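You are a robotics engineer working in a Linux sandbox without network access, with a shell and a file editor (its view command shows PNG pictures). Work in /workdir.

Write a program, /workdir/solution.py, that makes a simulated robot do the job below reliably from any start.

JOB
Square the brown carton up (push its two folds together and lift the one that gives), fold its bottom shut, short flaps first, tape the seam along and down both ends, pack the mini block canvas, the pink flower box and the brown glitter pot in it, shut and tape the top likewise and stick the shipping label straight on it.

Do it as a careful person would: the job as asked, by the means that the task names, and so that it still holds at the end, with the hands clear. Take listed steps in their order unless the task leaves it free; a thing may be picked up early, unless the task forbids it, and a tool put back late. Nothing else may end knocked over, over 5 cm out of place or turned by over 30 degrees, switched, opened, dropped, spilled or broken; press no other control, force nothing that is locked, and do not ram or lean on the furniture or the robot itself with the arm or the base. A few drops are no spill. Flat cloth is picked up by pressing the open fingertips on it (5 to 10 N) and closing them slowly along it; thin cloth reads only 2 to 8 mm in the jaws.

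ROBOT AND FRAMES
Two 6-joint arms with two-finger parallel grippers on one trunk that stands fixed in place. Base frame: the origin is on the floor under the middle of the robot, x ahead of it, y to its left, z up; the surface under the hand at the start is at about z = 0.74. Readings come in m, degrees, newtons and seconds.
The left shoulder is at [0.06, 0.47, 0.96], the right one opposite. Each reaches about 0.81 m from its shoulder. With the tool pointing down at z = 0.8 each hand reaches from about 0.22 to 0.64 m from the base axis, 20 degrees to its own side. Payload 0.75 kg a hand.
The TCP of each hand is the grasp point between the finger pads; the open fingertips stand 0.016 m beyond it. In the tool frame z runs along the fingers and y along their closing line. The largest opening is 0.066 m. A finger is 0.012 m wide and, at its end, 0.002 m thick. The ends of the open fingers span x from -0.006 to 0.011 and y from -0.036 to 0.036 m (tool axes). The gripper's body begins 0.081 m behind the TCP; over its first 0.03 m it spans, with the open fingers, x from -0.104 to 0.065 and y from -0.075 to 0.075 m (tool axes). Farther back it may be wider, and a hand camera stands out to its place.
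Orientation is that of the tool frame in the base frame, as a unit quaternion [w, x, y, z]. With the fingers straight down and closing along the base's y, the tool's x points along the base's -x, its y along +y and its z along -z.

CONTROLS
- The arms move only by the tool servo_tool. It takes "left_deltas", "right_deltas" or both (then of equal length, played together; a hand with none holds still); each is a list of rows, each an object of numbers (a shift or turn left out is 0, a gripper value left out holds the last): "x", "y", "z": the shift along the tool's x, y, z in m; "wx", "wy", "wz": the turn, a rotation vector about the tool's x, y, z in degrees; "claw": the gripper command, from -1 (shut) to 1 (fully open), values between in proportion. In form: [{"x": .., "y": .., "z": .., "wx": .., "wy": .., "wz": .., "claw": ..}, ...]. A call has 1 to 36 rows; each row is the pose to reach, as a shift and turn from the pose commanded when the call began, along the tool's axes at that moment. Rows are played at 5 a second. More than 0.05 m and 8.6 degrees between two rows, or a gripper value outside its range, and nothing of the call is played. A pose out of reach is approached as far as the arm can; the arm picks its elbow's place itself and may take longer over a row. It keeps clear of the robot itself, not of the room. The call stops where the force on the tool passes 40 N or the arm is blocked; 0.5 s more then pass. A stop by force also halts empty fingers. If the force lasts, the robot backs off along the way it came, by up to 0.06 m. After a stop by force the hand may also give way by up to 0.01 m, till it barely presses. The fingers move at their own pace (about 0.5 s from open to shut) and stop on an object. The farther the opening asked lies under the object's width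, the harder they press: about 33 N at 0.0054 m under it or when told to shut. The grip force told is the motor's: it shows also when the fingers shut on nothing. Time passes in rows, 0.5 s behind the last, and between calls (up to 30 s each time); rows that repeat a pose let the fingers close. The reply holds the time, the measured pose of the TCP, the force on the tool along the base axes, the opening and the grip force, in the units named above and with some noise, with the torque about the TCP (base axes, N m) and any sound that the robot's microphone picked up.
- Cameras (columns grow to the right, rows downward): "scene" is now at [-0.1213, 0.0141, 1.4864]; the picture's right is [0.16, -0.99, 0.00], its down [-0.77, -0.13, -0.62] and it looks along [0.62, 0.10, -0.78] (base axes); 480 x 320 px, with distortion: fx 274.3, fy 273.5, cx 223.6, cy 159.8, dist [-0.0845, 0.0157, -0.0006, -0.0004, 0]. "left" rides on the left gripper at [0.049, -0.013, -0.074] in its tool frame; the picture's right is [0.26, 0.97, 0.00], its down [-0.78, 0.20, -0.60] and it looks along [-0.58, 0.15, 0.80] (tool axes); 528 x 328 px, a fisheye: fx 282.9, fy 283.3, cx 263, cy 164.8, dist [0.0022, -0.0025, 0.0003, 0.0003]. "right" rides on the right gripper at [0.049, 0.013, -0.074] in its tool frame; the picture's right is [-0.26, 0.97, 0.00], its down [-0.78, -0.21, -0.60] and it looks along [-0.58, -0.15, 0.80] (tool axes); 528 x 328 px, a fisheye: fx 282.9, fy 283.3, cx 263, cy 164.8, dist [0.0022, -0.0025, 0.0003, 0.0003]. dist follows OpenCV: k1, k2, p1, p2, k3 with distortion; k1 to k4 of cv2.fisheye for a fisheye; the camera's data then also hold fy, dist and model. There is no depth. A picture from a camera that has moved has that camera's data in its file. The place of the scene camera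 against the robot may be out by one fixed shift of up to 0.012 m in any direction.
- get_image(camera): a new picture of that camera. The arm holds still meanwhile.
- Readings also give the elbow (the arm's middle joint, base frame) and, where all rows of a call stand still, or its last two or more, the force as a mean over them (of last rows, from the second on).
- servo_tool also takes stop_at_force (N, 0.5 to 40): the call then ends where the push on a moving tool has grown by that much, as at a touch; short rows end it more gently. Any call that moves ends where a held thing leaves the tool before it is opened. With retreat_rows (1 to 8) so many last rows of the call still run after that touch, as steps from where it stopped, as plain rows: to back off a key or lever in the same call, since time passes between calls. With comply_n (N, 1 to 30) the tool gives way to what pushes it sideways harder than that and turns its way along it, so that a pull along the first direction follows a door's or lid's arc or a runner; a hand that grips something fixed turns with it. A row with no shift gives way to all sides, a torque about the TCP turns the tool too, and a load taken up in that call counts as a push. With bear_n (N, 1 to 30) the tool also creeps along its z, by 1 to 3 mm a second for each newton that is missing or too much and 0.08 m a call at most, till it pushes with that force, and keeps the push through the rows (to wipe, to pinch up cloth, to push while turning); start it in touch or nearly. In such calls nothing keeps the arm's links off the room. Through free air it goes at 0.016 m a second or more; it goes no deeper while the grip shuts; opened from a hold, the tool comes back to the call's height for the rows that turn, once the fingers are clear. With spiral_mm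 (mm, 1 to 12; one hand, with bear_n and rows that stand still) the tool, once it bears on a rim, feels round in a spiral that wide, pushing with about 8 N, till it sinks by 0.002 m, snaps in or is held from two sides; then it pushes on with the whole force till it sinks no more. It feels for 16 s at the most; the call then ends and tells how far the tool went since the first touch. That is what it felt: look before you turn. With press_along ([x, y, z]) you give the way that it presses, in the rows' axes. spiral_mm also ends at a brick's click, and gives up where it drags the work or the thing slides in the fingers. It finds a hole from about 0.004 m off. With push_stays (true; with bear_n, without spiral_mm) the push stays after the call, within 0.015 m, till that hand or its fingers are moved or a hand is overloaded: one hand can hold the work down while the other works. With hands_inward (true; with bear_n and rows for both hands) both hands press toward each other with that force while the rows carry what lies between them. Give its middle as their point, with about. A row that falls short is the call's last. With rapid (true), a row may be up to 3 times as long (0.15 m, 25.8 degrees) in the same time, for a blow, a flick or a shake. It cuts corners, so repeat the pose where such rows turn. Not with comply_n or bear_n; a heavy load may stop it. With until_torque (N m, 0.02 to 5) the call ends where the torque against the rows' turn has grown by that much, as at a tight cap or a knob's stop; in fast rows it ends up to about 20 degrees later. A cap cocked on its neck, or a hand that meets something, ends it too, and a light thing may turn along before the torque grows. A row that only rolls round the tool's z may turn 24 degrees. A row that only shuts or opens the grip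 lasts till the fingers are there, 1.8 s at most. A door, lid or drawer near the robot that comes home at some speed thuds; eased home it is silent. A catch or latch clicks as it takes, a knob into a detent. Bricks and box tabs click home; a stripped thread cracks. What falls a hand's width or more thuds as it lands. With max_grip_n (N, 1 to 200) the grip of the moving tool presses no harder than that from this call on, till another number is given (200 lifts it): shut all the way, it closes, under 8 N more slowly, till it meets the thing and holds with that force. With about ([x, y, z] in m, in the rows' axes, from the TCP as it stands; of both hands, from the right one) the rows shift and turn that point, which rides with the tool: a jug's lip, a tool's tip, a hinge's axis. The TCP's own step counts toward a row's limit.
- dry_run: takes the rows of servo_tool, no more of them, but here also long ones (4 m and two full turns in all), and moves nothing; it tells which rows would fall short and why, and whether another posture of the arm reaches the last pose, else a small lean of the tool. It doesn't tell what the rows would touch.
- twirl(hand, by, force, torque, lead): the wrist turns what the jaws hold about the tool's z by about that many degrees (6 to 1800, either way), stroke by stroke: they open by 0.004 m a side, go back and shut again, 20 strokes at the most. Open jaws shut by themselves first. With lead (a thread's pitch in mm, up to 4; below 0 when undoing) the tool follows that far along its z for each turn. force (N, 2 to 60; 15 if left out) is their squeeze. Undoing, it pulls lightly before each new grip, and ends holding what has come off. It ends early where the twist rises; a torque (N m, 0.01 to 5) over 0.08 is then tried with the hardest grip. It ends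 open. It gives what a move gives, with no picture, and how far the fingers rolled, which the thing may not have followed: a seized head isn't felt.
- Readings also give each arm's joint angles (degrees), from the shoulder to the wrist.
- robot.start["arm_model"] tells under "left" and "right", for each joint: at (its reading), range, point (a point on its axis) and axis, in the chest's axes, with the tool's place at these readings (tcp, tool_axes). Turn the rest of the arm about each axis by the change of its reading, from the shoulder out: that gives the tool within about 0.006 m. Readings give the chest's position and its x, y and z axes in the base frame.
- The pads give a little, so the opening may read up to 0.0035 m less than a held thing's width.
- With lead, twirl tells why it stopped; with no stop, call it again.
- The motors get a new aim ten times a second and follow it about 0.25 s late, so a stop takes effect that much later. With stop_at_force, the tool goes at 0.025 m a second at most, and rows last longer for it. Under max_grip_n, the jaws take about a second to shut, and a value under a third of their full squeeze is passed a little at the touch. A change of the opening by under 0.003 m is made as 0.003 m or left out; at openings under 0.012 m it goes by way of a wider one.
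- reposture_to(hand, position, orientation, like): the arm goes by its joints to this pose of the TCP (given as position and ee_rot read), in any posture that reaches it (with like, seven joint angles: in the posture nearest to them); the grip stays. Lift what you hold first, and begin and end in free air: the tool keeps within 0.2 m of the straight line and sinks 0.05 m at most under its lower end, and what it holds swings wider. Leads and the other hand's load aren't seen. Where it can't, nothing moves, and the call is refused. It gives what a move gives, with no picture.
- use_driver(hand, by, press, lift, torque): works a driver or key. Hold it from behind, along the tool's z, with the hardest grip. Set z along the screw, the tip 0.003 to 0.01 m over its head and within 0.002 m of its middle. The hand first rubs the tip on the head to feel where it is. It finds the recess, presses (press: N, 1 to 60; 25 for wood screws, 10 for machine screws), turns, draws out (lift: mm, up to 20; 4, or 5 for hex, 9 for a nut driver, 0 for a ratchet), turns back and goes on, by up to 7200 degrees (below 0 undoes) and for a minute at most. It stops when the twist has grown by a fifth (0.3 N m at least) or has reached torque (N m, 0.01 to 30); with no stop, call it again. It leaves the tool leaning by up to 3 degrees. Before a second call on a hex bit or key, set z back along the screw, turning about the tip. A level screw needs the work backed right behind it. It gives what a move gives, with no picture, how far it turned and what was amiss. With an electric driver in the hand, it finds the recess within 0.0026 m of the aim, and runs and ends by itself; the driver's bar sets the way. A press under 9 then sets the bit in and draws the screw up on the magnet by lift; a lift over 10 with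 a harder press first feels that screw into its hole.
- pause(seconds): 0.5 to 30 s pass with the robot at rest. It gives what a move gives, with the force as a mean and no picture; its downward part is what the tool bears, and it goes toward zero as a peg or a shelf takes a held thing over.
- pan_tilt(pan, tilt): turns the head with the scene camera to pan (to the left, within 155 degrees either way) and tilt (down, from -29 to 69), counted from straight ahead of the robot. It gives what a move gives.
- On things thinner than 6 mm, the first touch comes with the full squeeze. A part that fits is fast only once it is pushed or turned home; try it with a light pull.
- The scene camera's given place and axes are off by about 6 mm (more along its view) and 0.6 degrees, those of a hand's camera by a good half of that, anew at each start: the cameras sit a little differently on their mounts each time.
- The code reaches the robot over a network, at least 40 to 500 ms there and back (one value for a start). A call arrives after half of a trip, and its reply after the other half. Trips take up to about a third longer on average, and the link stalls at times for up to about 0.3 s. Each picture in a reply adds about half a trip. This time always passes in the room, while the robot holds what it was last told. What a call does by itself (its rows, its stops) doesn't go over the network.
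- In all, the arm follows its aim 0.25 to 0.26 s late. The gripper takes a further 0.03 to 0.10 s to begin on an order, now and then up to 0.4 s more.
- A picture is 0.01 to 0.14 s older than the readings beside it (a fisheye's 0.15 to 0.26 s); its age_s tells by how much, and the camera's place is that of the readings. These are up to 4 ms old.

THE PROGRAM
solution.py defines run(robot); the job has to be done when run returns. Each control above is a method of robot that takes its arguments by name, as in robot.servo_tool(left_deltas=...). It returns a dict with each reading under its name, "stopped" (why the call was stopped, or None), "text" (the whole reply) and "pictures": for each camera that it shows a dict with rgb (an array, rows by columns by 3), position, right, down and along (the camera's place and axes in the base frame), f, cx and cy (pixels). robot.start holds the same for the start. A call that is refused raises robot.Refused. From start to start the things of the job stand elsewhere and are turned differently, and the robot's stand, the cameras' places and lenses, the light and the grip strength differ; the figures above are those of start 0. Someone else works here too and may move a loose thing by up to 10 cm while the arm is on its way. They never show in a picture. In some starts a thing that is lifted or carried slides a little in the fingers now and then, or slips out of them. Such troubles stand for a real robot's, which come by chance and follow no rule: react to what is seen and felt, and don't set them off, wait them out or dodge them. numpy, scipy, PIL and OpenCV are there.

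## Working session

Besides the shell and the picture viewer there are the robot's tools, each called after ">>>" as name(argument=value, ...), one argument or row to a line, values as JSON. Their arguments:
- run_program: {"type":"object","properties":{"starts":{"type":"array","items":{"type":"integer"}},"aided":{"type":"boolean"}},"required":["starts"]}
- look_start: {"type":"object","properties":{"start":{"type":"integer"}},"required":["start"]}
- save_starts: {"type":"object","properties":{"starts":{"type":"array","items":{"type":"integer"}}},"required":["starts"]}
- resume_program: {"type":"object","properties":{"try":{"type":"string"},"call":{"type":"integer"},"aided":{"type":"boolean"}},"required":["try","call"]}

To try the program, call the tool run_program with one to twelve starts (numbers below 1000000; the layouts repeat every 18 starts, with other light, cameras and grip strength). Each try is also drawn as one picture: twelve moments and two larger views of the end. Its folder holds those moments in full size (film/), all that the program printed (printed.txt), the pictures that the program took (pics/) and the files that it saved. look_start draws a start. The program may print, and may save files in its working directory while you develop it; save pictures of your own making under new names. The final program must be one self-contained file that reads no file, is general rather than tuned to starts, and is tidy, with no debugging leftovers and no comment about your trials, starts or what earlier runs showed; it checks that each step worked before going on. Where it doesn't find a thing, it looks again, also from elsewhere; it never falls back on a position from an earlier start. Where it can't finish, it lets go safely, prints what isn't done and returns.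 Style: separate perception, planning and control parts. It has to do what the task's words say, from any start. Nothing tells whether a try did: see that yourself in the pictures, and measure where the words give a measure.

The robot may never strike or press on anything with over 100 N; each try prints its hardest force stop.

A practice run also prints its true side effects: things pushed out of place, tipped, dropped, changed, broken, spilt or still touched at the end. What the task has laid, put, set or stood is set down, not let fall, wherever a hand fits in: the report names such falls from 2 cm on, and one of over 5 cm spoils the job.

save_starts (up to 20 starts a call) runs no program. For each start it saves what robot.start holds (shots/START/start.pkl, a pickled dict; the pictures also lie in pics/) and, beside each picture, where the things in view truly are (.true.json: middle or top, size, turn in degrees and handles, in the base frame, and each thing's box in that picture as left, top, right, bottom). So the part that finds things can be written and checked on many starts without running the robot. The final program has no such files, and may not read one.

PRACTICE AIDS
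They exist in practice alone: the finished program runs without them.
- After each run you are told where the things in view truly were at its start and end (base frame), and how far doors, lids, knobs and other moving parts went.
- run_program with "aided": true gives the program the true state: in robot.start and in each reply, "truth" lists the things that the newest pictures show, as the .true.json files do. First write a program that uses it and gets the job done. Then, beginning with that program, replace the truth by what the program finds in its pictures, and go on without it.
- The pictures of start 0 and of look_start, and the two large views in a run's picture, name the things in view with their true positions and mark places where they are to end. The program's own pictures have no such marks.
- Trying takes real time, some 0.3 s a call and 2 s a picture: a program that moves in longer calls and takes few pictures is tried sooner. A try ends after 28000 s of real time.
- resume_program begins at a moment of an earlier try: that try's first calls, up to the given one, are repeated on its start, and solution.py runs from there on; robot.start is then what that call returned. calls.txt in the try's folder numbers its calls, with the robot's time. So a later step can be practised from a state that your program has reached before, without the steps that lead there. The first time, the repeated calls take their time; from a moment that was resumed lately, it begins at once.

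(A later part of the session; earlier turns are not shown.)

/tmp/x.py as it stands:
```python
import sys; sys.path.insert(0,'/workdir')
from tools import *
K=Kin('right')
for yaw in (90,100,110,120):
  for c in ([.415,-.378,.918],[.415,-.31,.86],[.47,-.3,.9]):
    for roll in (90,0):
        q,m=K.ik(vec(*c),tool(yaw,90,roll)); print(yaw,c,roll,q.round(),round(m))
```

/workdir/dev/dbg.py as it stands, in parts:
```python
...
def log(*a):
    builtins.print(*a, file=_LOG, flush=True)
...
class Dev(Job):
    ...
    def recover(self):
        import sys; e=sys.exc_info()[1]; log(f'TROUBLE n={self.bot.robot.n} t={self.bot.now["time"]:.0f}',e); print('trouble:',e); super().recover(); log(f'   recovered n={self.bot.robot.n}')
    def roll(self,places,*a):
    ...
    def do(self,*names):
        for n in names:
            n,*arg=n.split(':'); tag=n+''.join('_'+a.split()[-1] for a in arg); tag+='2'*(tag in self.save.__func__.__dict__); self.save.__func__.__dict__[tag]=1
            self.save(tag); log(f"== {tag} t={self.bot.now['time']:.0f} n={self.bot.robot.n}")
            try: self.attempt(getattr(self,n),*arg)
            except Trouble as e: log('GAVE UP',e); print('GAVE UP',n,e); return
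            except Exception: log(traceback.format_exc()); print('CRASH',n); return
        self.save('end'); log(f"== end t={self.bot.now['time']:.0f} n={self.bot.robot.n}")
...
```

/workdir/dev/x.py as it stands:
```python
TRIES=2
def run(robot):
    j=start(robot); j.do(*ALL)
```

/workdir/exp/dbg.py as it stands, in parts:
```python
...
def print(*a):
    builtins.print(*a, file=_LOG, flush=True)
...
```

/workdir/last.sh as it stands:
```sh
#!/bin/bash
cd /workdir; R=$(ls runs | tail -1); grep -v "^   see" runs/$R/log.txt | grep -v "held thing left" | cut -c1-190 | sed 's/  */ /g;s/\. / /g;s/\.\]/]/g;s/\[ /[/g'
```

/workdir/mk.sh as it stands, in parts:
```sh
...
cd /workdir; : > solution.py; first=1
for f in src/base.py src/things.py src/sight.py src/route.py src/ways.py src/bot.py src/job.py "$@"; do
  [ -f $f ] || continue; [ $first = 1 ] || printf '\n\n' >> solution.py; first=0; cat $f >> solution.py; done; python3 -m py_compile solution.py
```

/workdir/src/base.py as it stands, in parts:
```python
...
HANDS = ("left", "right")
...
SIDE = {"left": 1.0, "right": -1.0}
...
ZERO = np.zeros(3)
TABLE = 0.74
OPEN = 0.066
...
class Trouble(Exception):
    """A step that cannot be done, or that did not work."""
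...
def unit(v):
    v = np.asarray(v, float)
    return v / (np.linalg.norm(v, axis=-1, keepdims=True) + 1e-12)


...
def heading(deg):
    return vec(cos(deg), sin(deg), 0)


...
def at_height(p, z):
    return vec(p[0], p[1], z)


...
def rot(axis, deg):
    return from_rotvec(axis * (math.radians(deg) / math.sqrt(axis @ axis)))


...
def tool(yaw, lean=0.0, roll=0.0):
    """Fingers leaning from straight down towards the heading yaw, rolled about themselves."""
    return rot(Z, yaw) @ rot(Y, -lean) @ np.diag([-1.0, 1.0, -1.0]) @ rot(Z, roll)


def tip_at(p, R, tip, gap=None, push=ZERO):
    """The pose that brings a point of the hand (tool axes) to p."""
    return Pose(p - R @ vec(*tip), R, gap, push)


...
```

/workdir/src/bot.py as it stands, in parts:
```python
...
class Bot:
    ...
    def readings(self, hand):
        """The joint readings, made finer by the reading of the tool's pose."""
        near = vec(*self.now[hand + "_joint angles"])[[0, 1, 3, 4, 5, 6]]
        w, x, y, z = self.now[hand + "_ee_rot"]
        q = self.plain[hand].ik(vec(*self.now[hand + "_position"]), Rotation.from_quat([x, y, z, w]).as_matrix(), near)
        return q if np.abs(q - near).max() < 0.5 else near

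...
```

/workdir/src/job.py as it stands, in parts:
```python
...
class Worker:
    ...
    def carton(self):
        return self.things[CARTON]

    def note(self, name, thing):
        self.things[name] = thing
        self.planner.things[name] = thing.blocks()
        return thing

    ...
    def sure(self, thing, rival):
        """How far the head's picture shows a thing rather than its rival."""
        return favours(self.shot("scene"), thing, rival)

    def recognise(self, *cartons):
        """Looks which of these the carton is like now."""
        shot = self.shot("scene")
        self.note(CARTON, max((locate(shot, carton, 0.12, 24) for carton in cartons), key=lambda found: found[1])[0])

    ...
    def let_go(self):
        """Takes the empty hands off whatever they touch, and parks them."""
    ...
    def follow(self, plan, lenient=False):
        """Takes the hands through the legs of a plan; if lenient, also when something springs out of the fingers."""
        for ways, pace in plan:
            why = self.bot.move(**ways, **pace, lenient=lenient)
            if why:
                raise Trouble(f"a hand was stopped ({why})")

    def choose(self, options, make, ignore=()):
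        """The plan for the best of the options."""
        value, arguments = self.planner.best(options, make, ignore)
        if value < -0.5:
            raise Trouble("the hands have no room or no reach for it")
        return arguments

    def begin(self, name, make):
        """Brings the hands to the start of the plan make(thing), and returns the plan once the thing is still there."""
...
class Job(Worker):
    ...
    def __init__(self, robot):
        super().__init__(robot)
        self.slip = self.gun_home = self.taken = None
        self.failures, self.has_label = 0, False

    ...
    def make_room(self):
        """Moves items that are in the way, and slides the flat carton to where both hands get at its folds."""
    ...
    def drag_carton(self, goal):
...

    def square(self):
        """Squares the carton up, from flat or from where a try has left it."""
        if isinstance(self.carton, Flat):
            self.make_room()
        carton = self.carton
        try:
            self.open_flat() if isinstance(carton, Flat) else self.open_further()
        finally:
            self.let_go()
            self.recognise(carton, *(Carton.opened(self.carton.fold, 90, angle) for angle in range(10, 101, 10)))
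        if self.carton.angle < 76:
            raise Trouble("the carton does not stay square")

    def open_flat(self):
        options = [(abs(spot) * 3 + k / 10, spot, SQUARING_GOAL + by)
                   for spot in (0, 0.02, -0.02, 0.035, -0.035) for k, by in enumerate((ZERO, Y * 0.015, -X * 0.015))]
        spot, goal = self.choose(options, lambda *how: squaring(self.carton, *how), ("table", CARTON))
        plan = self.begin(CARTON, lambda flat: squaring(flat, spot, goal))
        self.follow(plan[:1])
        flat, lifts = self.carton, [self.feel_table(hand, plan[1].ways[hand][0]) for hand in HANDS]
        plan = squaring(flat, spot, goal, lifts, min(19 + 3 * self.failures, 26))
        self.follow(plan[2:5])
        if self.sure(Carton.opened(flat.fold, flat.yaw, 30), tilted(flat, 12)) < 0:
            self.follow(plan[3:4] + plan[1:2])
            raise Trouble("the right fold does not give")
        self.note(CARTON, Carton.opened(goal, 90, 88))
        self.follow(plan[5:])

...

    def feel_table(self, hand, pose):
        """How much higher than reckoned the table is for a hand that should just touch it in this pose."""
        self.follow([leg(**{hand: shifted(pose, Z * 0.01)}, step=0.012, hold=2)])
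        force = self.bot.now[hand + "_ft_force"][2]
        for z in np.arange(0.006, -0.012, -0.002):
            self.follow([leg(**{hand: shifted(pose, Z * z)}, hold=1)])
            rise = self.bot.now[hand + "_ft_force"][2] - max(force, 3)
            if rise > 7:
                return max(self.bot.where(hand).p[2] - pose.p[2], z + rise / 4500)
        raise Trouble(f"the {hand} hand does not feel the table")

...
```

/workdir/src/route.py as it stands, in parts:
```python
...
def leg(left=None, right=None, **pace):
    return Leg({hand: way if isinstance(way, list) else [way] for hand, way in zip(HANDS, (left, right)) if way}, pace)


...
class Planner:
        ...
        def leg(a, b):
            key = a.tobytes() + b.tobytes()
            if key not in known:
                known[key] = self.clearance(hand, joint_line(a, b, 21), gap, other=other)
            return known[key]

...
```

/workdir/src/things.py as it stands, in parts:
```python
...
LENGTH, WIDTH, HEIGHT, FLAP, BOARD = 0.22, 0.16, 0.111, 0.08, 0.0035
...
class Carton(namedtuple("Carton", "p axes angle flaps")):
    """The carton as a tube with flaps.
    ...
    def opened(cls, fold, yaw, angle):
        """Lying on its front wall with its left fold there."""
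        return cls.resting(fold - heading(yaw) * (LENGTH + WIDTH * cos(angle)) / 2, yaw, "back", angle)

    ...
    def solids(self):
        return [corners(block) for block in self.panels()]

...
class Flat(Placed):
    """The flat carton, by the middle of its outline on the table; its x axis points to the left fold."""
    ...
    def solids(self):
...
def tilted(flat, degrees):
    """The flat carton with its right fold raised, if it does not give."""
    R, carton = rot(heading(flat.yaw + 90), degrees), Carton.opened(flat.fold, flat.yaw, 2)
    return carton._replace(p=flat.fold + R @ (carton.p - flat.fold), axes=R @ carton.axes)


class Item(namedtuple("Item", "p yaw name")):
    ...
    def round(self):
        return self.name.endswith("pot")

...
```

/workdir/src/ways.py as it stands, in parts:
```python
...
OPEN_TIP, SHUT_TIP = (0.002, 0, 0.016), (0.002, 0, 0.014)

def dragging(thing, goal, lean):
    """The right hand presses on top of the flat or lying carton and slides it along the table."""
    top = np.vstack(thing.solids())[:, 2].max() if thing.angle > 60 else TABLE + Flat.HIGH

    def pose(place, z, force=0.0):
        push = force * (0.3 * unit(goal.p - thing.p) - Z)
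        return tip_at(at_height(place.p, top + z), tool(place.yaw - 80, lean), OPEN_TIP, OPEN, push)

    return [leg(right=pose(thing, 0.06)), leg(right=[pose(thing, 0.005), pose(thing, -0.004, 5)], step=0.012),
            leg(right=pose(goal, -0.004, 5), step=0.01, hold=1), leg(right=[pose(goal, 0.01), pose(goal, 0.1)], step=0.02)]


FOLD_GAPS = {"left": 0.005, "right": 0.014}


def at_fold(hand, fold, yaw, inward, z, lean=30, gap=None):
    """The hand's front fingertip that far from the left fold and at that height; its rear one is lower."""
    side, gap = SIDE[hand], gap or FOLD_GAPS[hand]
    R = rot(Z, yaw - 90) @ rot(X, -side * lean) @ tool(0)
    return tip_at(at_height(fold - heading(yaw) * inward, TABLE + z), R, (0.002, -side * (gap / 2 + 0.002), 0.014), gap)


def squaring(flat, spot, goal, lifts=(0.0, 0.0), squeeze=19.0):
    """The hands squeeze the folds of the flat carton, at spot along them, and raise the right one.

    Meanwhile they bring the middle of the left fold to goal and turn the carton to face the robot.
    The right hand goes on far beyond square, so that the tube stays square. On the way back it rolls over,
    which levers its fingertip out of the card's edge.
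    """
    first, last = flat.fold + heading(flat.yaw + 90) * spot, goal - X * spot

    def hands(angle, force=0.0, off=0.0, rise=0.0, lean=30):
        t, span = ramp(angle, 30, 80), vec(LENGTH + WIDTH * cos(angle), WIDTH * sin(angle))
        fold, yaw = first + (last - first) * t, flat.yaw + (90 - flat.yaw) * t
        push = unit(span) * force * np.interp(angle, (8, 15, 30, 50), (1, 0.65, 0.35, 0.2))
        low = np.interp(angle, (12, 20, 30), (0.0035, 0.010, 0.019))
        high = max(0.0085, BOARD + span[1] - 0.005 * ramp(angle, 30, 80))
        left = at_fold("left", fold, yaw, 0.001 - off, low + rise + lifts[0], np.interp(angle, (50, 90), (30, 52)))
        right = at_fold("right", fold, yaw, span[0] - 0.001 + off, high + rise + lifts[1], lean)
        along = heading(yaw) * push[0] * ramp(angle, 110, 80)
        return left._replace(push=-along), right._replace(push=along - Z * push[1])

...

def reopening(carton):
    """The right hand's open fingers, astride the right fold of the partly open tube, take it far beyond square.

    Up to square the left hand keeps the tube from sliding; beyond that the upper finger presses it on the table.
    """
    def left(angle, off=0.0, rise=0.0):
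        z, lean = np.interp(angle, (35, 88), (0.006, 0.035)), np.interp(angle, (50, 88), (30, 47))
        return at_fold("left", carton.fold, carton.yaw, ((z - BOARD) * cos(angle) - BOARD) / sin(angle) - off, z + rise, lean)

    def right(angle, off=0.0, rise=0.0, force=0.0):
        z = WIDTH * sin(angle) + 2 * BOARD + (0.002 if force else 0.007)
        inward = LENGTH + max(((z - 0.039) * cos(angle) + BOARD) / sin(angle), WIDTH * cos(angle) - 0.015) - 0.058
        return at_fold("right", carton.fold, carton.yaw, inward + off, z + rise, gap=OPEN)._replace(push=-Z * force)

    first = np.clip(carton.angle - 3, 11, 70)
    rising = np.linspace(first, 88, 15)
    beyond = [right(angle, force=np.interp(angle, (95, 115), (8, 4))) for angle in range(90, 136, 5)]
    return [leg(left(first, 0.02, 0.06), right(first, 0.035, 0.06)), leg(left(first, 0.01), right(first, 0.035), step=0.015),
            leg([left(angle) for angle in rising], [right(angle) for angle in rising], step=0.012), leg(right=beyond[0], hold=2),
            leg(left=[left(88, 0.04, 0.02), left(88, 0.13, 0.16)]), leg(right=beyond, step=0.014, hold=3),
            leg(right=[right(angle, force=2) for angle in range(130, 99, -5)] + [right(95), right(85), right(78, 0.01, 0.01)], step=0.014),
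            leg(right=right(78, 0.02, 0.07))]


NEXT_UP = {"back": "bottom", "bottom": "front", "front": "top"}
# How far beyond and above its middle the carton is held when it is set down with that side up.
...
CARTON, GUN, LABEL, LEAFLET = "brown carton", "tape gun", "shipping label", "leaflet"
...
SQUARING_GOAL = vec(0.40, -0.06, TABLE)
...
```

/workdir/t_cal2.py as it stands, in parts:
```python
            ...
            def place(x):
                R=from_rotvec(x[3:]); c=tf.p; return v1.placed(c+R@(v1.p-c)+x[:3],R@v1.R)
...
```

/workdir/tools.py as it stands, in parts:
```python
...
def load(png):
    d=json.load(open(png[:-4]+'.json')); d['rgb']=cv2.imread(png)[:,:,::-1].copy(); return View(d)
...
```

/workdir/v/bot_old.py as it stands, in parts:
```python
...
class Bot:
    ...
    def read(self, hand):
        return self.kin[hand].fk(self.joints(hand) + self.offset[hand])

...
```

>>> resume_program(
  try="096_start1",
  call=156,
  aided=true,
)

```text
start 1: the program ran to its end; ended at 286 s after 48 calls; force stops 1, the hardest at 40 N; side effects: none; picture: runs/098_start1/film.png
truly, at the start (base frame, m): brown carton middle [0.413, -0.122, 0.742], turned -94.0 degrees; mini block canvas middle [0.299, 0.066, 0.757], turned -100.0 degrees; brown carton inside top [0.364, -0.119, 0.823], turned -94.0 degrees; pink flower box middle [0.326, 0.215, 0.757], turned 162.0 degrees; brown glitter pot middle [0.41, 0.093, 0.76], turned -62.0 degrees; shipping label middle [0.556, 0.093, 0.815], turned -69.0 degrees; brown carton left bottom flap middle [0.323, -0.086, 0.748], turned to 0.0 degrees (shut 90.0, open 0.0); brown carton front bottom flap middle [0.317, -0.116, 0.742], turned to 0.0 degrees (shut 90.0, open 0.0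); brown carton left wall middle [0.415, -0.092, 0.748], turned to 2.0 degrees (shut 90.0, open 0.0); label feeder middle [0.58, 0.102, 0.777], turned -69.0 degrees; brown carton back bottom flap middle [0.306, -0.275, 0.751], turned to 0.0 degrees (shut 90.0, open 0.0); brown carton back wall middle [0.402, -0.282, 0.751], turned to 178.0 degrees (shut 90.0, open 0.0); brown carton left top flap middle [0.507, -0.099, 0.748], turned to 0.0 degrees (shut 90.0, open 0.0); brown carton front top flap middle [0.509, -0.129, 0.742], turned to 0.0 degrees (shut 90.0, open 0.0); brown carton back top flap middle [0.498, -0.288, 0.751], turned to 0.0 degrees (shut 90.0, open 0.0); carton leaflet middle [0.667, -0.206, 0.873], turned -90.0 degrees
truly, at the end (base frame, m): brown carton middle [0.426, -0.068, 0.742], turned -97.0 degrees; mini block canvas middle [0.301, 0.089, 0.757], turned -83.0 degrees; brown carton inside top [0.377, -0.062, 0.823], turned -97.0 degrees; pink flower box middle [0.326, 0.215, 0.757], turned 162.0 degrees; brown glitter pot middle [0.414, 0.173, 0.76], turned -83.0 degrees; shipping label middle [0.556, 0.093, 0.815], turned -69.0 degrees; red tape gun middle [0.415, -0.542, 0.769], turned 13.0 degrees; brown carton right bottom flap middle [0.311, -0.245, 0.746], turned to -0.1 degrees (shut 90.0, open 0.0); brown carton right wall middle [0.403, -0.256, 0.746], turned to 3.2 degrees (shut 90.0, open 0.0); brown carton back bottom flap middle [0.311, -0.214, 0.754], turned to 0.1 degrees (shut 90.0, open 0.0); brown carton back wall middle [0.407, -0.226, 0.754], turned to 176.8 degrees (shut 90.0, open 0.0); brown carton right top flap middle [0.495, -0.268, 0.746], turned to -0.0 degrees (shut 90.0, open 0.0); brown carton left bottom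 flap middle [0.338, -0.026, 0.75], turned to 0.1 degrees (shut 90.0, open 0.0); label feeder middle [0.58, 0.102, 0.777], turned -69.0 degrees; brown carton back top flap middle [0.502, -0.238, 0.754], turned to 0.1 degrees (shut 90.0, open 0.0); brown carton front bottom flap middle [0.331, -0.056, 0.742], turned to 0.2 degrees (shut 90.0, open 0.0)
truly, parts that move: brown carton left bottom flap turns from 90 (shut) to 0 (open) degrees: 0 at the start, 0 to 0.5 on the way, 0.1 at the end; brown carton front bottom flap turns from 90 (shut) to 0 (open) degrees: 0 at the start, 0 to 0.3 on the way, 0.2 at the end; brown carton left wall turns from 90 (shut) to 0 (open) degrees: 2 at the start, 2 to 88.9 on the way, 3.2 at the end; brown carton back bottom flap turns from 90 (shut) to 0 (open) degrees: 0 at the start, 0 to 0.1 on the way, 0.1 at the end; brown carton back wall turns from 90 (shut) to 0 (open) degrees: 178 at the start, 91.1 to 178 on the way, 176.8 at the end; brown carton left top flap turns from 90 (shut) to 0 (open) degrees: 0 at the start, -0.1 to 1.4 on the way, -0.1 at the end; brown carton front top flap turns from 90 (shut) to 0 (open) degrees: 0 at the start, 0 to 0.4 on the way, 0.1 at the end; brown carton back top flap turns from 90 (shut) to 0 (open) degrees: 0 at the start, 0 to 0.1 on the way, 0.1 at the end
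trouble: a hand was stopped (stopped in row 4 (right hand): the force on the tool passed its limit at 40 N (the readings are from after the stop); the commanded pose is now the measured one)
trouble: the carton does not stay square
GAVE UP square the carton does not stay square
```

```bash
cd /workdir && ./last.sh
```

```text
 recognised n=3 back [0.411 -0.248] 87 a15 err[14 2 1] 3 tilt27 bw=162 lw=18
== square t=203 n=3
 choose 1.0 [0] 0s
 choose -0.0 [] 0s
 !! call 20 STOP stopped in row 4 (right hand): the force on the tool passed its limit at 40 N (the readings are from after the
 recognised n=25 back [0.421 -0.141] 86 a32 err[2 5 5] 3 tilt23 bw=149 lw=31
TROUBLE n=25 t=242 a hand was stopped (stopped in row 4 (right hand): the force on the tool passed its limit at 40 N (the readings are from after the stop); the commanded pose is now the mea
 recovered n=25
 choose 1.0 [0] 0s
 choose -0.2 [] 0s
 recognised n=48 back [0.424 -0.149] 82 a2 err[9 3 6] 5 tilt32 bw=177
TROUBLE n=48 t=286 the carton does not stay square
 recovered n=48
GAVE UP the carton does not stay square
```

```bash
cd /workdir
python3 - <<'P'
s=open('src/ways.py').read()
a=s.index('def reopening('); b=s.index('NEXT_UP =')
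s=s[:a]+s[b:]
a=s.index('def dragging('); b=s.index('def squaring(')
s=s[:a]+'''def dragging(thing, goal, lean):
    """The right hand presses on top of the flat or lying carton and slides it along the table; flat, if goal is."""
    high, top = (np.vstack(place.solids())[:, 2].max() for place in (thing, goal))

    def pose(place, z, force=0.0):
        push = force * (0.3 * unit(at_height(goal.p - thing.p, 0)) - Z)
        return tip_at(at_height(place.p, z), tool(place.yaw - 80, lean), OPEN_TIP, OPEN, push)

    return [leg(right=pose(thing, high + 0.06)), leg(right=[pose(thing, top + 0.005), pose(thing, top - 0.004, 5)], step=0.012),
            leg(right=pose(goal, top - 0.004, 5), step=0.01, hold=1),
            leg(right=[pose(goal, top + 0.01), pose(goal, top + 0.1)], step=0.02)]


FOLD_GAPS = {"left": 0.005, "right": 0.014}


def at_fold(hand, fold, yaw, inward, z, lean, wider=0.0):
    """The hand's front fingertip that far from the left fold and at that height; its rear one is lower."""
    side, gap = SIDE[hand], FOLD_GAPS[hand] + wider
    R = rot(Z, yaw - 90) @ rot(X, -side * lean) @ tool(0)
    return tip_at(at_height(fold - heading(yaw) * inward, TABLE + z), R, (0.002, -side * (gap / 2 + 0.002), 0.014), gap)


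'''+s[b:]
s=s.replace("lifts=(0.0, 0.0), squeeze=19.0):","lifts=(0.0, 0.0), squeeze=19.0, gape=0.0):")
s=s.replace("high = max(0.0085, BOARD","high = max(0.0078 + gape, BOARD").replace("high + rise + lifts[1], lean)","high + rise + lifts[1], lean, 2 * gape)")
s=s.replace("and raise the right one.\n\n    Meanwhile","and raise the right one.\n\n    That may lie higher than when new by gape. Meanwhile")
open('src/ways.py','w').write(s)

s=open('src/job.py').read()
a=s.index('    def square(self):'); b=s.index('    def feel_table(')
s=s[:a]+'''    def square(self):
        """Squares the carton up; if a try has left it partly open, it is first pressed flat again."""
        if not isinstance(self.carton, Flat):
            self.drag_carton(Flat(at_height(self.carton.p + Y * 0.03, TABLE), self.carton.yaw))
            self.gape = 0.0025
        self.make_room()
        options = [(abs(spot) * 3 + k / 10, spot, SQUARING_GOAL + by)
                   for spot in (0, 0.02, -0.02, 0.035, -0.035) for k, by in enumerate((ZERO, Y * 0.015, -X * 0.015))]
        spot, goal = self.choose(options, lambda *how: squaring(self.carton, *how), ("table", CARTON))
        plan, flat = self.begin(CARTON, lambda flat: squaring(flat, spot, goal, gape=self.gape)), self.carton
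        try:
            self.follow(plan[:1])
            lifts = [self.feel_table(hand, plan[1].ways[hand][0]) for hand in HANDS]
            plan = squaring(flat, spot, goal, lifts, min(19 + 3 * self.failures, 26), self.gape)
            self.follow(plan[2:5])
            if self.sure(Carton.opened(flat.fold, flat.yaw, 30), tilted(flat, 12)) < 0:
                self.follow(plan[3:4] + plan[1:2])
                raise Trouble("the right fold does not give")
            self.note(CARTON, Carton.opened(goal, 90, 88))
            self.follow(plan[5:])
        finally:
            self.let_go()
            self.recognise(flat, *(Carton.opened(goal, 90, angle) for angle in range(10, 101, 10)))
        if self.carton.angle < 76:
            raise Trouble("the carton does not stay square")

'''+s[b:]
s=s.replace("self.failures, self.has_label = 0, False","self.failures, self.gape, self.has_label = 0, 0.0, False")
open('src/job.py','w').write(s)
P
./mk.sh dev/dbg.py dev/x.py
```

```text
(no output)
```

>>> run_program(
  starts=[0,1],
  aided=true,
)

```text
start 0: the program ran to its end; ended at 501 s after 253 calls; force stops 1, the hardest at 40 N; side effects: none; picture: runs/099_start0/film.png
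truly, at the start (base frame, m): brown carton middle [0.422, -0.118, 0.742], turned -86.0 degrees; mini block canvas middle [0.333, 0.07, 0.757], turned -72.0 degrees; brown carton inside top [0.373, -0.122, 0.823], turned -86.0 degrees; pink flower box middle [0.364, 0.203, 0.757], turned -141.0 degrees; brown glitter pot middle [0.497, 0.037, 0.76], turned -92.0 degrees; shipping label middle [0.49, 0.184, 0.815], turned -94.0 degrees; label feeder middle [0.516, 0.182, 0.777], turned -94.0 degrees; brown carton back bottom flap middle [0.339, -0.285, 0.751], turned to 0.0 degrees (shut 90.0, open 0.0); brown carton left bottom flap middle [0.328, -0.095, 0.748], turned to 0.0 degrees (shut 90.0, open 0.0); brown carton back wall middle [0.435, -0.278, 0.751], turned to 178.0 degrees (shut 90.0, open 0.0); brown carton left wall middle [0.42, -0.088, 0.748], turned to 2.0 degrees (shut 90.0, open 0.0); brown carton front bottom flap middle [0.326, -0.125, 0.742], turned to 0.0 degrees (shut 90.0, open 0.0); brown carton back top flap middle [0.531, -0.27, 0.751], turned to 0.0 degrees (shut 90.0, open 0.0); brown carton left top flap middle [0.512, -0.081, 0.748], turned to 0.0 degrees (shut 90.0, open 0.0); brown carton front top flap middle [0.518, -0.111, 0.742], turned to 0.0 degrees (shut 90.0, open 0.0); carton leaflet middle [0.728, -0.132, 0.873], turned -94.0 degrees
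truly, at the end (base frame, m): brown carton middle [0.364, -0.2, 0.876], turned -58.0 degrees; mini block canvas middle [0.384, 0.318, 0.757], turned 71.0 degrees; brown carton inside top [0.433, -0.156, 0.926], turned -58.0 degrees; pink flower box middle [0.364, 0.203, 0.757], turned -141.0 degrees; brown glitter pot middle [0.497, 0.037, 0.76], turned -92.0 degrees; shipping label middle [0.49, 0.184, 0.815], turned -94.0 degrees; brown carton front bottom flap middle [0.365, -0.199, 0.973], turned to 1.4 degrees (shut 90.0, open 0.0); label feeder middle [0.516, 0.182, 0.777], turned -94.0 degrees; brown carton right wall middle [0.495, -0.254, 0.876], turned to 87.5 degrees (shut 90.0, open 0.0); brown carton right bottom flap middle [0.475, -0.219, 0.919], turned to 102.4 degrees (shut 90.0, open 0.0); red tape gun middle [0.531, -0.47, 0.769], turned -4.0 degrees; brown carton left bottom flap middle [0.384, -0.079, 0.965], turned to 24.3 degrees (shut 90.0, open 0.0); brown carton right top flap middle [0.494, -0.254, 0.784], turned to -0.0 degrees (shut 90.0, open 0.0); brown carton left wall middle [0.375, -0.064, 0.876], turned to 87.5 degrees (shut 90.0, open 0.0); brown carton front top flap middle [0.364, -0.2, 0.78], turned to -0.4 degrees (shut 90.0, open 0.0); brown carton left top flap middle [0.376, -0.064, 0.784], turned to 0.0 degrees (shut 90.0, open 0.0)
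truly, parts that move: brown carton back bottom flap turns from 90 (shut) to 0 (open) degrees: 0 at the start, -11.9 to 3.6 on the way, 0.3 at the end; brown carton left bottom flap turns from 90 (shut) to 0 (open) degrees: 0 at the start, 0 to 47.7 on the way, 24.3 at the end; brown carton back wall turns from 90 (shut) to 0 (open) degrees: 178 at the start, 45 to 178 on the way, 92.5 at the end; brown carton left wall turns from 90 (shut) to 0 (open) degrees: 2 at the start, 2 to 135 on the way, 87.5 at the end; brown carton front bottom flap turns from 90 (shut) to 0 (open) degrees: 0 at the start, -9.6 to 2.3 on the way, 1.4 at the end; brown carton back top flap turns from 90 (shut) to 0 (open) degrees: 0 at the start, -1.3 to 1.9 on the way, 1.3 at the end; brown carton left top flap turns from 90 (shut) to 0 (open) degrees: 0 at the start, 0 to 0 on the way, 0 at the end; brown carton front top flap turns from 90 (shut) to 0 (open) degrees: 0 at the start, -2.6 to 1.2 on the way, -0.4 at the end
trouble: a hand was stopped (stopped in row 23 (right hand): the force on the tool passed its limit at 40 N (the readings are from after the stop); the commanded pose is now the measured one)
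trouble: a hand was stopped (stopped in row 7 (left hand): the arm was blocked; the commanded pose is now the measured one)
trouble: a hand was stopped (stopped in row 7 (left hand): the arm was blocked; the commanded pose is now the measured one)
GAVE UP fold_long_flaps a hand was stopped (stopped in row 7 (left hand): the arm was blocked; the commanded pose is now the measured one)

start 1: the program ran to its end; ended at 460 s after 250 calls; force stops 0; side effects: none; picture: runs/099_start1/film.png
truly, at the start (base frame, m): brown carton middle [0.413, -0.122, 0.742], turned -94.0 degrees; mini block canvas middle [0.299, 0.066, 0.757], turned -100.0 degrees; brown carton inside top [0.364, -0.119, 0.823], turned -94.0 degrees; pink flower box middle [0.326, 0.215, 0.757], turned 162.0 degrees; brown glitter pot middle [0.41, 0.093, 0.76], turned -62.0 degrees; shipping label middle [0.556, 0.093, 0.815], turned -69.0 degrees; brown carton left bottom flap middle [0.323, -0.086, 0.748], turned to 0.0 degrees (shut 90.0, open 0.0); brown carton front bottom flap middle [0.317, -0.116, 0.742], turned to 0.0 degrees (shut 90.0, open 0.0); brown carton left wall middle [0.415, -0.092, 0.748], turned to 2.0 degrees (shut 90.0, open 0.0); label feeder middle [0.58, 0.102, 0.777], turned -69.0 degrees; brown carton back bottom flap middle [0.306, -0.275, 0.751], turned to 0.0 degrees (shut 90.0, open 0.0); brown carton back wall middle [0.402, -0.282, 0.751], turned to 178.0 degrees (shut 90.0, open 0.0); brown carton left top flap middle [0.507, -0.099, 0.748], turned to 0.0 degrees (shut 90.0, open 0.0); brown carton front top flap middle [0.509, -0.129, 0.742], turned to 0.0 degrees (shut 90.0, open 0.0); brown carton back top flap middle [0.498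, -0.288, 0.751], turned to 0.0 degrees (shut 90.0, open 0.0); carton leaflet middle [0.667, -0.206, 0.873], turned -90.0 degrees
truly, at the end (base frame, m): brown carton middle [0.416, -0.155, 0.876], turned -58.0 degrees; mini block canvas middle [0.456, 0.239, 0.757], turned -110.0 degrees; brown carton inside top [0.485, -0.111, 0.926], turned -58.0 degrees; pink flower box middle [0.326, 0.215, 0.757], turned 162.0 degrees; brown glitter pot middle [0.416, 0.163, 0.76], turned -82.0 degrees; shipping label middle [0.556, 0.093, 0.815], turned -69.0 degrees; red tape gun middle [0.406, -0.531, 0.769], turned 13.0 degrees; brown carton front bottom flap middle [0.417, -0.155, 0.973], turned to 1.5 degrees (shut 90.0, open 0.0); brown carton left bottom flap middle [0.436, -0.036, 0.964], turned to 27.5 degrees (shut 90.0, open 0.0); brown carton left wall middle [0.427, -0.019, 0.876], turned to 87.7 degrees (shut 90.0, open 0.0); brown carton right wall middle [0.547, -0.208, 0.876], turned to 87.7 degrees (shut 90.0, open 0.0); brown carton right bottom flap middle [0.527, -0.174, 0.92], turned to 101.8 degrees (shut 90.0, open 0.0); brown carton left top flap middle [0.427, -0.019, 0.784], turned to 0.0 degrees (shut 90.0, open 0.0); label feeder middle [0.58, 0.102, 0.777], turned -69.0 degrees; brown carton front top flap middle [0.416, -0.155, 0.78], turned to -0.6 degrees (shut 90.0, open 0.0); brown carton right top flap middle [0.546, -0.208, 0.784], turned to 0.8 degrees (shut 90.0, open 0.0)
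truly, parts that move: brown carton left bottom flap turns from 90 (shut) to 0 (open) degrees: 0 at the start, 0 to 51.8 on the way, 27.5 at the end; brown carton front bottom flap turns from 90 (shut) to 0 (open) degrees: 0 at the start, -7.8 to 2.3 on the way, 1.5 at the end; brown carton left wall turns from 90 (shut) to 0 (open) degrees: 2 at the start, 2 to 135 on the way, 87.7 at the end; brown carton back bottom flap turns from 90 (shut) to 0 (open) degrees: 0 at the start, -1.4 to 3.7 on the way, 1.5 at the end; brown carton back wall turns from 90 (shut) to 0 (open) degrees: 178 at the start, 45 to 178 on the way, 92.3 at the end; brown carton left top flap turns from 90 (shut) to 0 (open) degrees: 0 at the start, 0 to 0 on the way, 0 at the end; brown carton front top flap turns from 90 (shut) to 0 (open) degrees: 0 at the start, -3.1 to 3.9 on the way, -0.6 at the end; brown carton back top flap turns from 90 (shut) to 0 (open) degrees: 0 at the start, -0.4 to 2.9 on the way, 1.4 at the end
trouble: a hand was stopped (stopped in row 7 (left hand): the arm was blocked; the commanded pose is now the measured one)
trouble: a hand was stopped (stopped in row 7 (left hand): the arm was blocked; the commanded pose is now the measured one)
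GAVE UP fold_long_flaps a hand was stopped (stopped in row 7 (left hand): the arm was blocked; the commanded pose is now the measured one)
```

```bash
cd /workdir && cat > lg.sh <<'E'
#!/bin/bash
# lg.sh runfolder [from-step] [width] [min err to show a 'see'] : short log
awk -v f="${2:-look_round}" '$0 ~ "^== "f {p=1} p' /workdir/runs/$1/log.txt | grep -v "^   \[leg" | grep -v "held thing left" | grep -v "choose 1.0" | awk -v E=${4:-8} '/^   see/ && !/MISS/ {match($0,/err\[[^]]*\]/); e=substr($0,RSTART+4,RLENGTH-5); n=split(e,a," "); m=0; for(i=1;i<=2;i++){v=a[i]<0?-a[i]:a[i]; if(v>m)m=v}; if(m<E)next} {print}' | sed 's/  */ /g;s/\. / /g;s/\.\]/]/g;s/\[ /[/g;s/; the commanded.*//;s/ (the readings.*//;s/stopped in //;s/a hand was stopped.*/stop/' | cut -c1-${3:-130}
E
./lg.sh 099_start0 square | head -12; ./lg.sh 099_start1 fold_short 120 0 | head -22; sed -i "s/ print('trouble:',e);/ print('trouble:',str(e)[:60]);/; s/print('GAVE UP',n,e)/print('GAVE UP',n)/" dev/dbg.py
```

```text
== square t=89 n=49
 choose 0.07 [0, array([0.4 , -0.06, 0.74])] 1s
 sure 0.38 bw=146 lw=34 rw=34
 recognised n=101 back [0.401 -0.184] 90 a79 err[-2 7 -0] -0 tilt3 bw=102 lw=78 rw=78
== turn_up_bottom t=184 n=101
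 hug 0.69 [0.385 -0.18 ] 105 [6, 16, 0] 3s
 recognised n=120 bottom [0.387 -0.181] 106 a90 err[-1 4 -1] -0 tilt0 bw=92 rw=88
== fold_short_flaps t=228 n=120
 hug 1.0 [0.385 -0.195] 115 [6, 10, 0] 1s
 recognised n=138 bottom [0.383 -0.202] 119 a90 err[0 -0 -1] 2 tilt0 bw=94 rw=86
 !! call 146 STOP row 23 (right hand): the force on the tool passed its limit at 40 N
TROUBLE n=146 t=277 stop
== fold_short_flaps t=251 n=147
 see n=148 carton [0.387 -0.181] 105 s0.86 err[4 -0 -1] -0 tilt0 bw=91 lw=89 rw=89
 see n=149 carton [0.387 -0.181] 105 s0.86 err[4 -0 -1] -0 tilt0 bw=91 lw=89 rw=89
 hug 1.0 [0.385 -0.195] 115 [6, 10, 0] 1s
 see n=150 carton [0.387 -0.181] 105 s0.86 err[4 -0 -1] -0 tilt0 bw=91 lw=89 rw=89
 see n=154 carton [0.387 -0.182] 105 s0.83 err[4 -1 -1] -0 tilt0 bw=91 lw=89 rw=89
 recognised n=166 bottom [0.384 -0.2 ] 118 a90 err[4 -3 -1] 2 tilt0 bw=93 rw=87
 see n=167 carton [0.384 -0.2 ] 118 s0.85 err[4 -3 -1] 2 tilt0 bw=93 rw=87
 see n=171 carton [0.384 -0.198] 118 s0.82 err[4 -1 -1] 1 tilt0 bw=93 lw=87 rw=87
 see n=177 carton [0.388 -0.215] 121 s0.82 err[5 -3 -1] 0 tilt0 bw=92 lw=88 rBf=66 rw=88
 see n=178 carton [0.388 -0.215] 121 s0.82 err[5 -3 -1] 1 tilt0 bw=92 lw=88 rBf=66 rw=88
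 see n=180 carton [0.388 -0.215] 121 s0.82 err[5 -3 -1] 1 tilt0 bw=92 lw=88 rBf=66 rw=88
 see n=199 carton [0.378 -0.232] 129 s0.82 err[8 -5 -1] 3 tilt0 bw=98 lBf=28 lw=82 rBf=162 rw=82
 see n=201 carton [0.369 -0.232] 135 s0.68 err[0 -5 -1] 8 tilt0 bw=98 lBf=28 lw=82 rBf=162 rw=82
== fold_long_flaps t=364 n=206
 see n=207 carton [0.369 -0.223] 134 s0.67 err[4 -2 -1] 1 tilt0 bw=92 lBf=28 lw=88 rBf=102 rw=88
 see n=208 carton [0.369 -0.223] 134 s0.67 err[4 -2 -1] 1 tilt0 bw=92 lBf=28 lw=88 rBf=102 rw=88
 hug -0.23 [0.385 -0.195] 115 [6, 16, 0] 2s
 see n=209 carton [0.369 -0.223] 134 s0.67 err[4 -2 -1] 1 tilt0 bw=92 lBf=28 lw=88 rBf=102 rw=88
 see n=213 carton [0.371 -0.222] 133 s0.78 err[6 -1 -1] 0 tilt0 bw=92 lBf=28 lw=88 rBf=102 rw=88
 recognised n=225 bottom [0.385 -0.199] 117 a90 err[5 -3 -1] 1 tilt0 bw=92 lBf=28 rBf=102 rw=88
 see n=226 carton [0.385 -0.199] 116 s0.86 err[5 -2 -1] 1 tilt0 bw=92 lBf=28 rBf=102 rw=88
```

```bash
cd /workdir && cat > calls.py <<'P'
import pickle,sys,numpy as np
f=open(f'runs/{sys.argv[1]}/rec.pkl','rb'); n=0; a,b=int(sys.argv[2]),int(sys.argv[3]); hs=sys.argv[4:] or ['left','right']
while True:
    try: name,k,o=pickle.load(f)
    except EOFError: break
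    if name in('start','note'): continue
    n+=1
    if a<=n<=b and name!='get_image': print(n,o['time'],*[f"{h[0]} {np.round(np.array(o[h+'_position'])*1000).astype(int).tolist()} F{np.round(o[h+'_ft_force']).astype(int).tolist()} q{np.round(np.delete(o[h+'_joint angles'],2)).astype(int).tolist()} g{o[h+'_finger_gap']*1000:.0f}".replace(', ',' ') for h in hs],(o['stopped'] or '')[:22],*[l for l in o['text'].splitlines() if l.startswith('heard')])
P
python3 calls.py 099_start0 144 146; python3 calls.py 099_start1 173 176;  ./lg.sh 099_start1 fold_long | grep -A1 STOP | head -3
```

```text
144 270.6 l [329 -42 972] F[-1 1 2] q[66 23 113 15 -39 -6] g65 r [465 -347 997] F[15 -2 -3] q[-6 36 80 65 113 -130] g66 
145 272.2 l [346 -73 970] F[-5 11 2] q[65 28 104 15 -35 -7] g65 r [450 -320 998] F[15 -3 -4] q[-3 33 86 66 109 -131] g66 
146 277.3 l [340 -77 970] F[-1 1 1] q[66 28 104 15 -34 -7] g65 r [440 -288 963] F[-2 -2 2] q[7 17 96 43 79 -121] g66 stopped in row 23 (rig
173 295.6 l [325 -83 961] F[-6 10 1] q[65 28 104 5 -33 -5] g66 r [438 -312 995] F[15 -1 -4] q[-2 33 87 64 110 -131] g66 
174 301.9 l [326 -84 961] F[-3 5 0] q[65 28 104 5 -32 -6] g66 r [421 -279 917] F[10 2 1] q[13 20 97 32 75 -121] g66 
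175 304.6 l [326 -84 961] F[-2 5 1] q[65 28 104 5 -32 -6] g66 r [412 -264 983] F[3 2 -6] q[11 17 93 42 87 -120] g66 
176 306.1 l [308 -49 964] F[6 -10 -5] q[66 23 114 5 -38 -5] g66 r [445 -323 1052] F[-10 0 -3] q[3 19 76 40 104 -117] g66 
 !! call 234 STOP row 7 (left hand): the arm was blocked
TROUBLE n=234 t=421 stop
--
```

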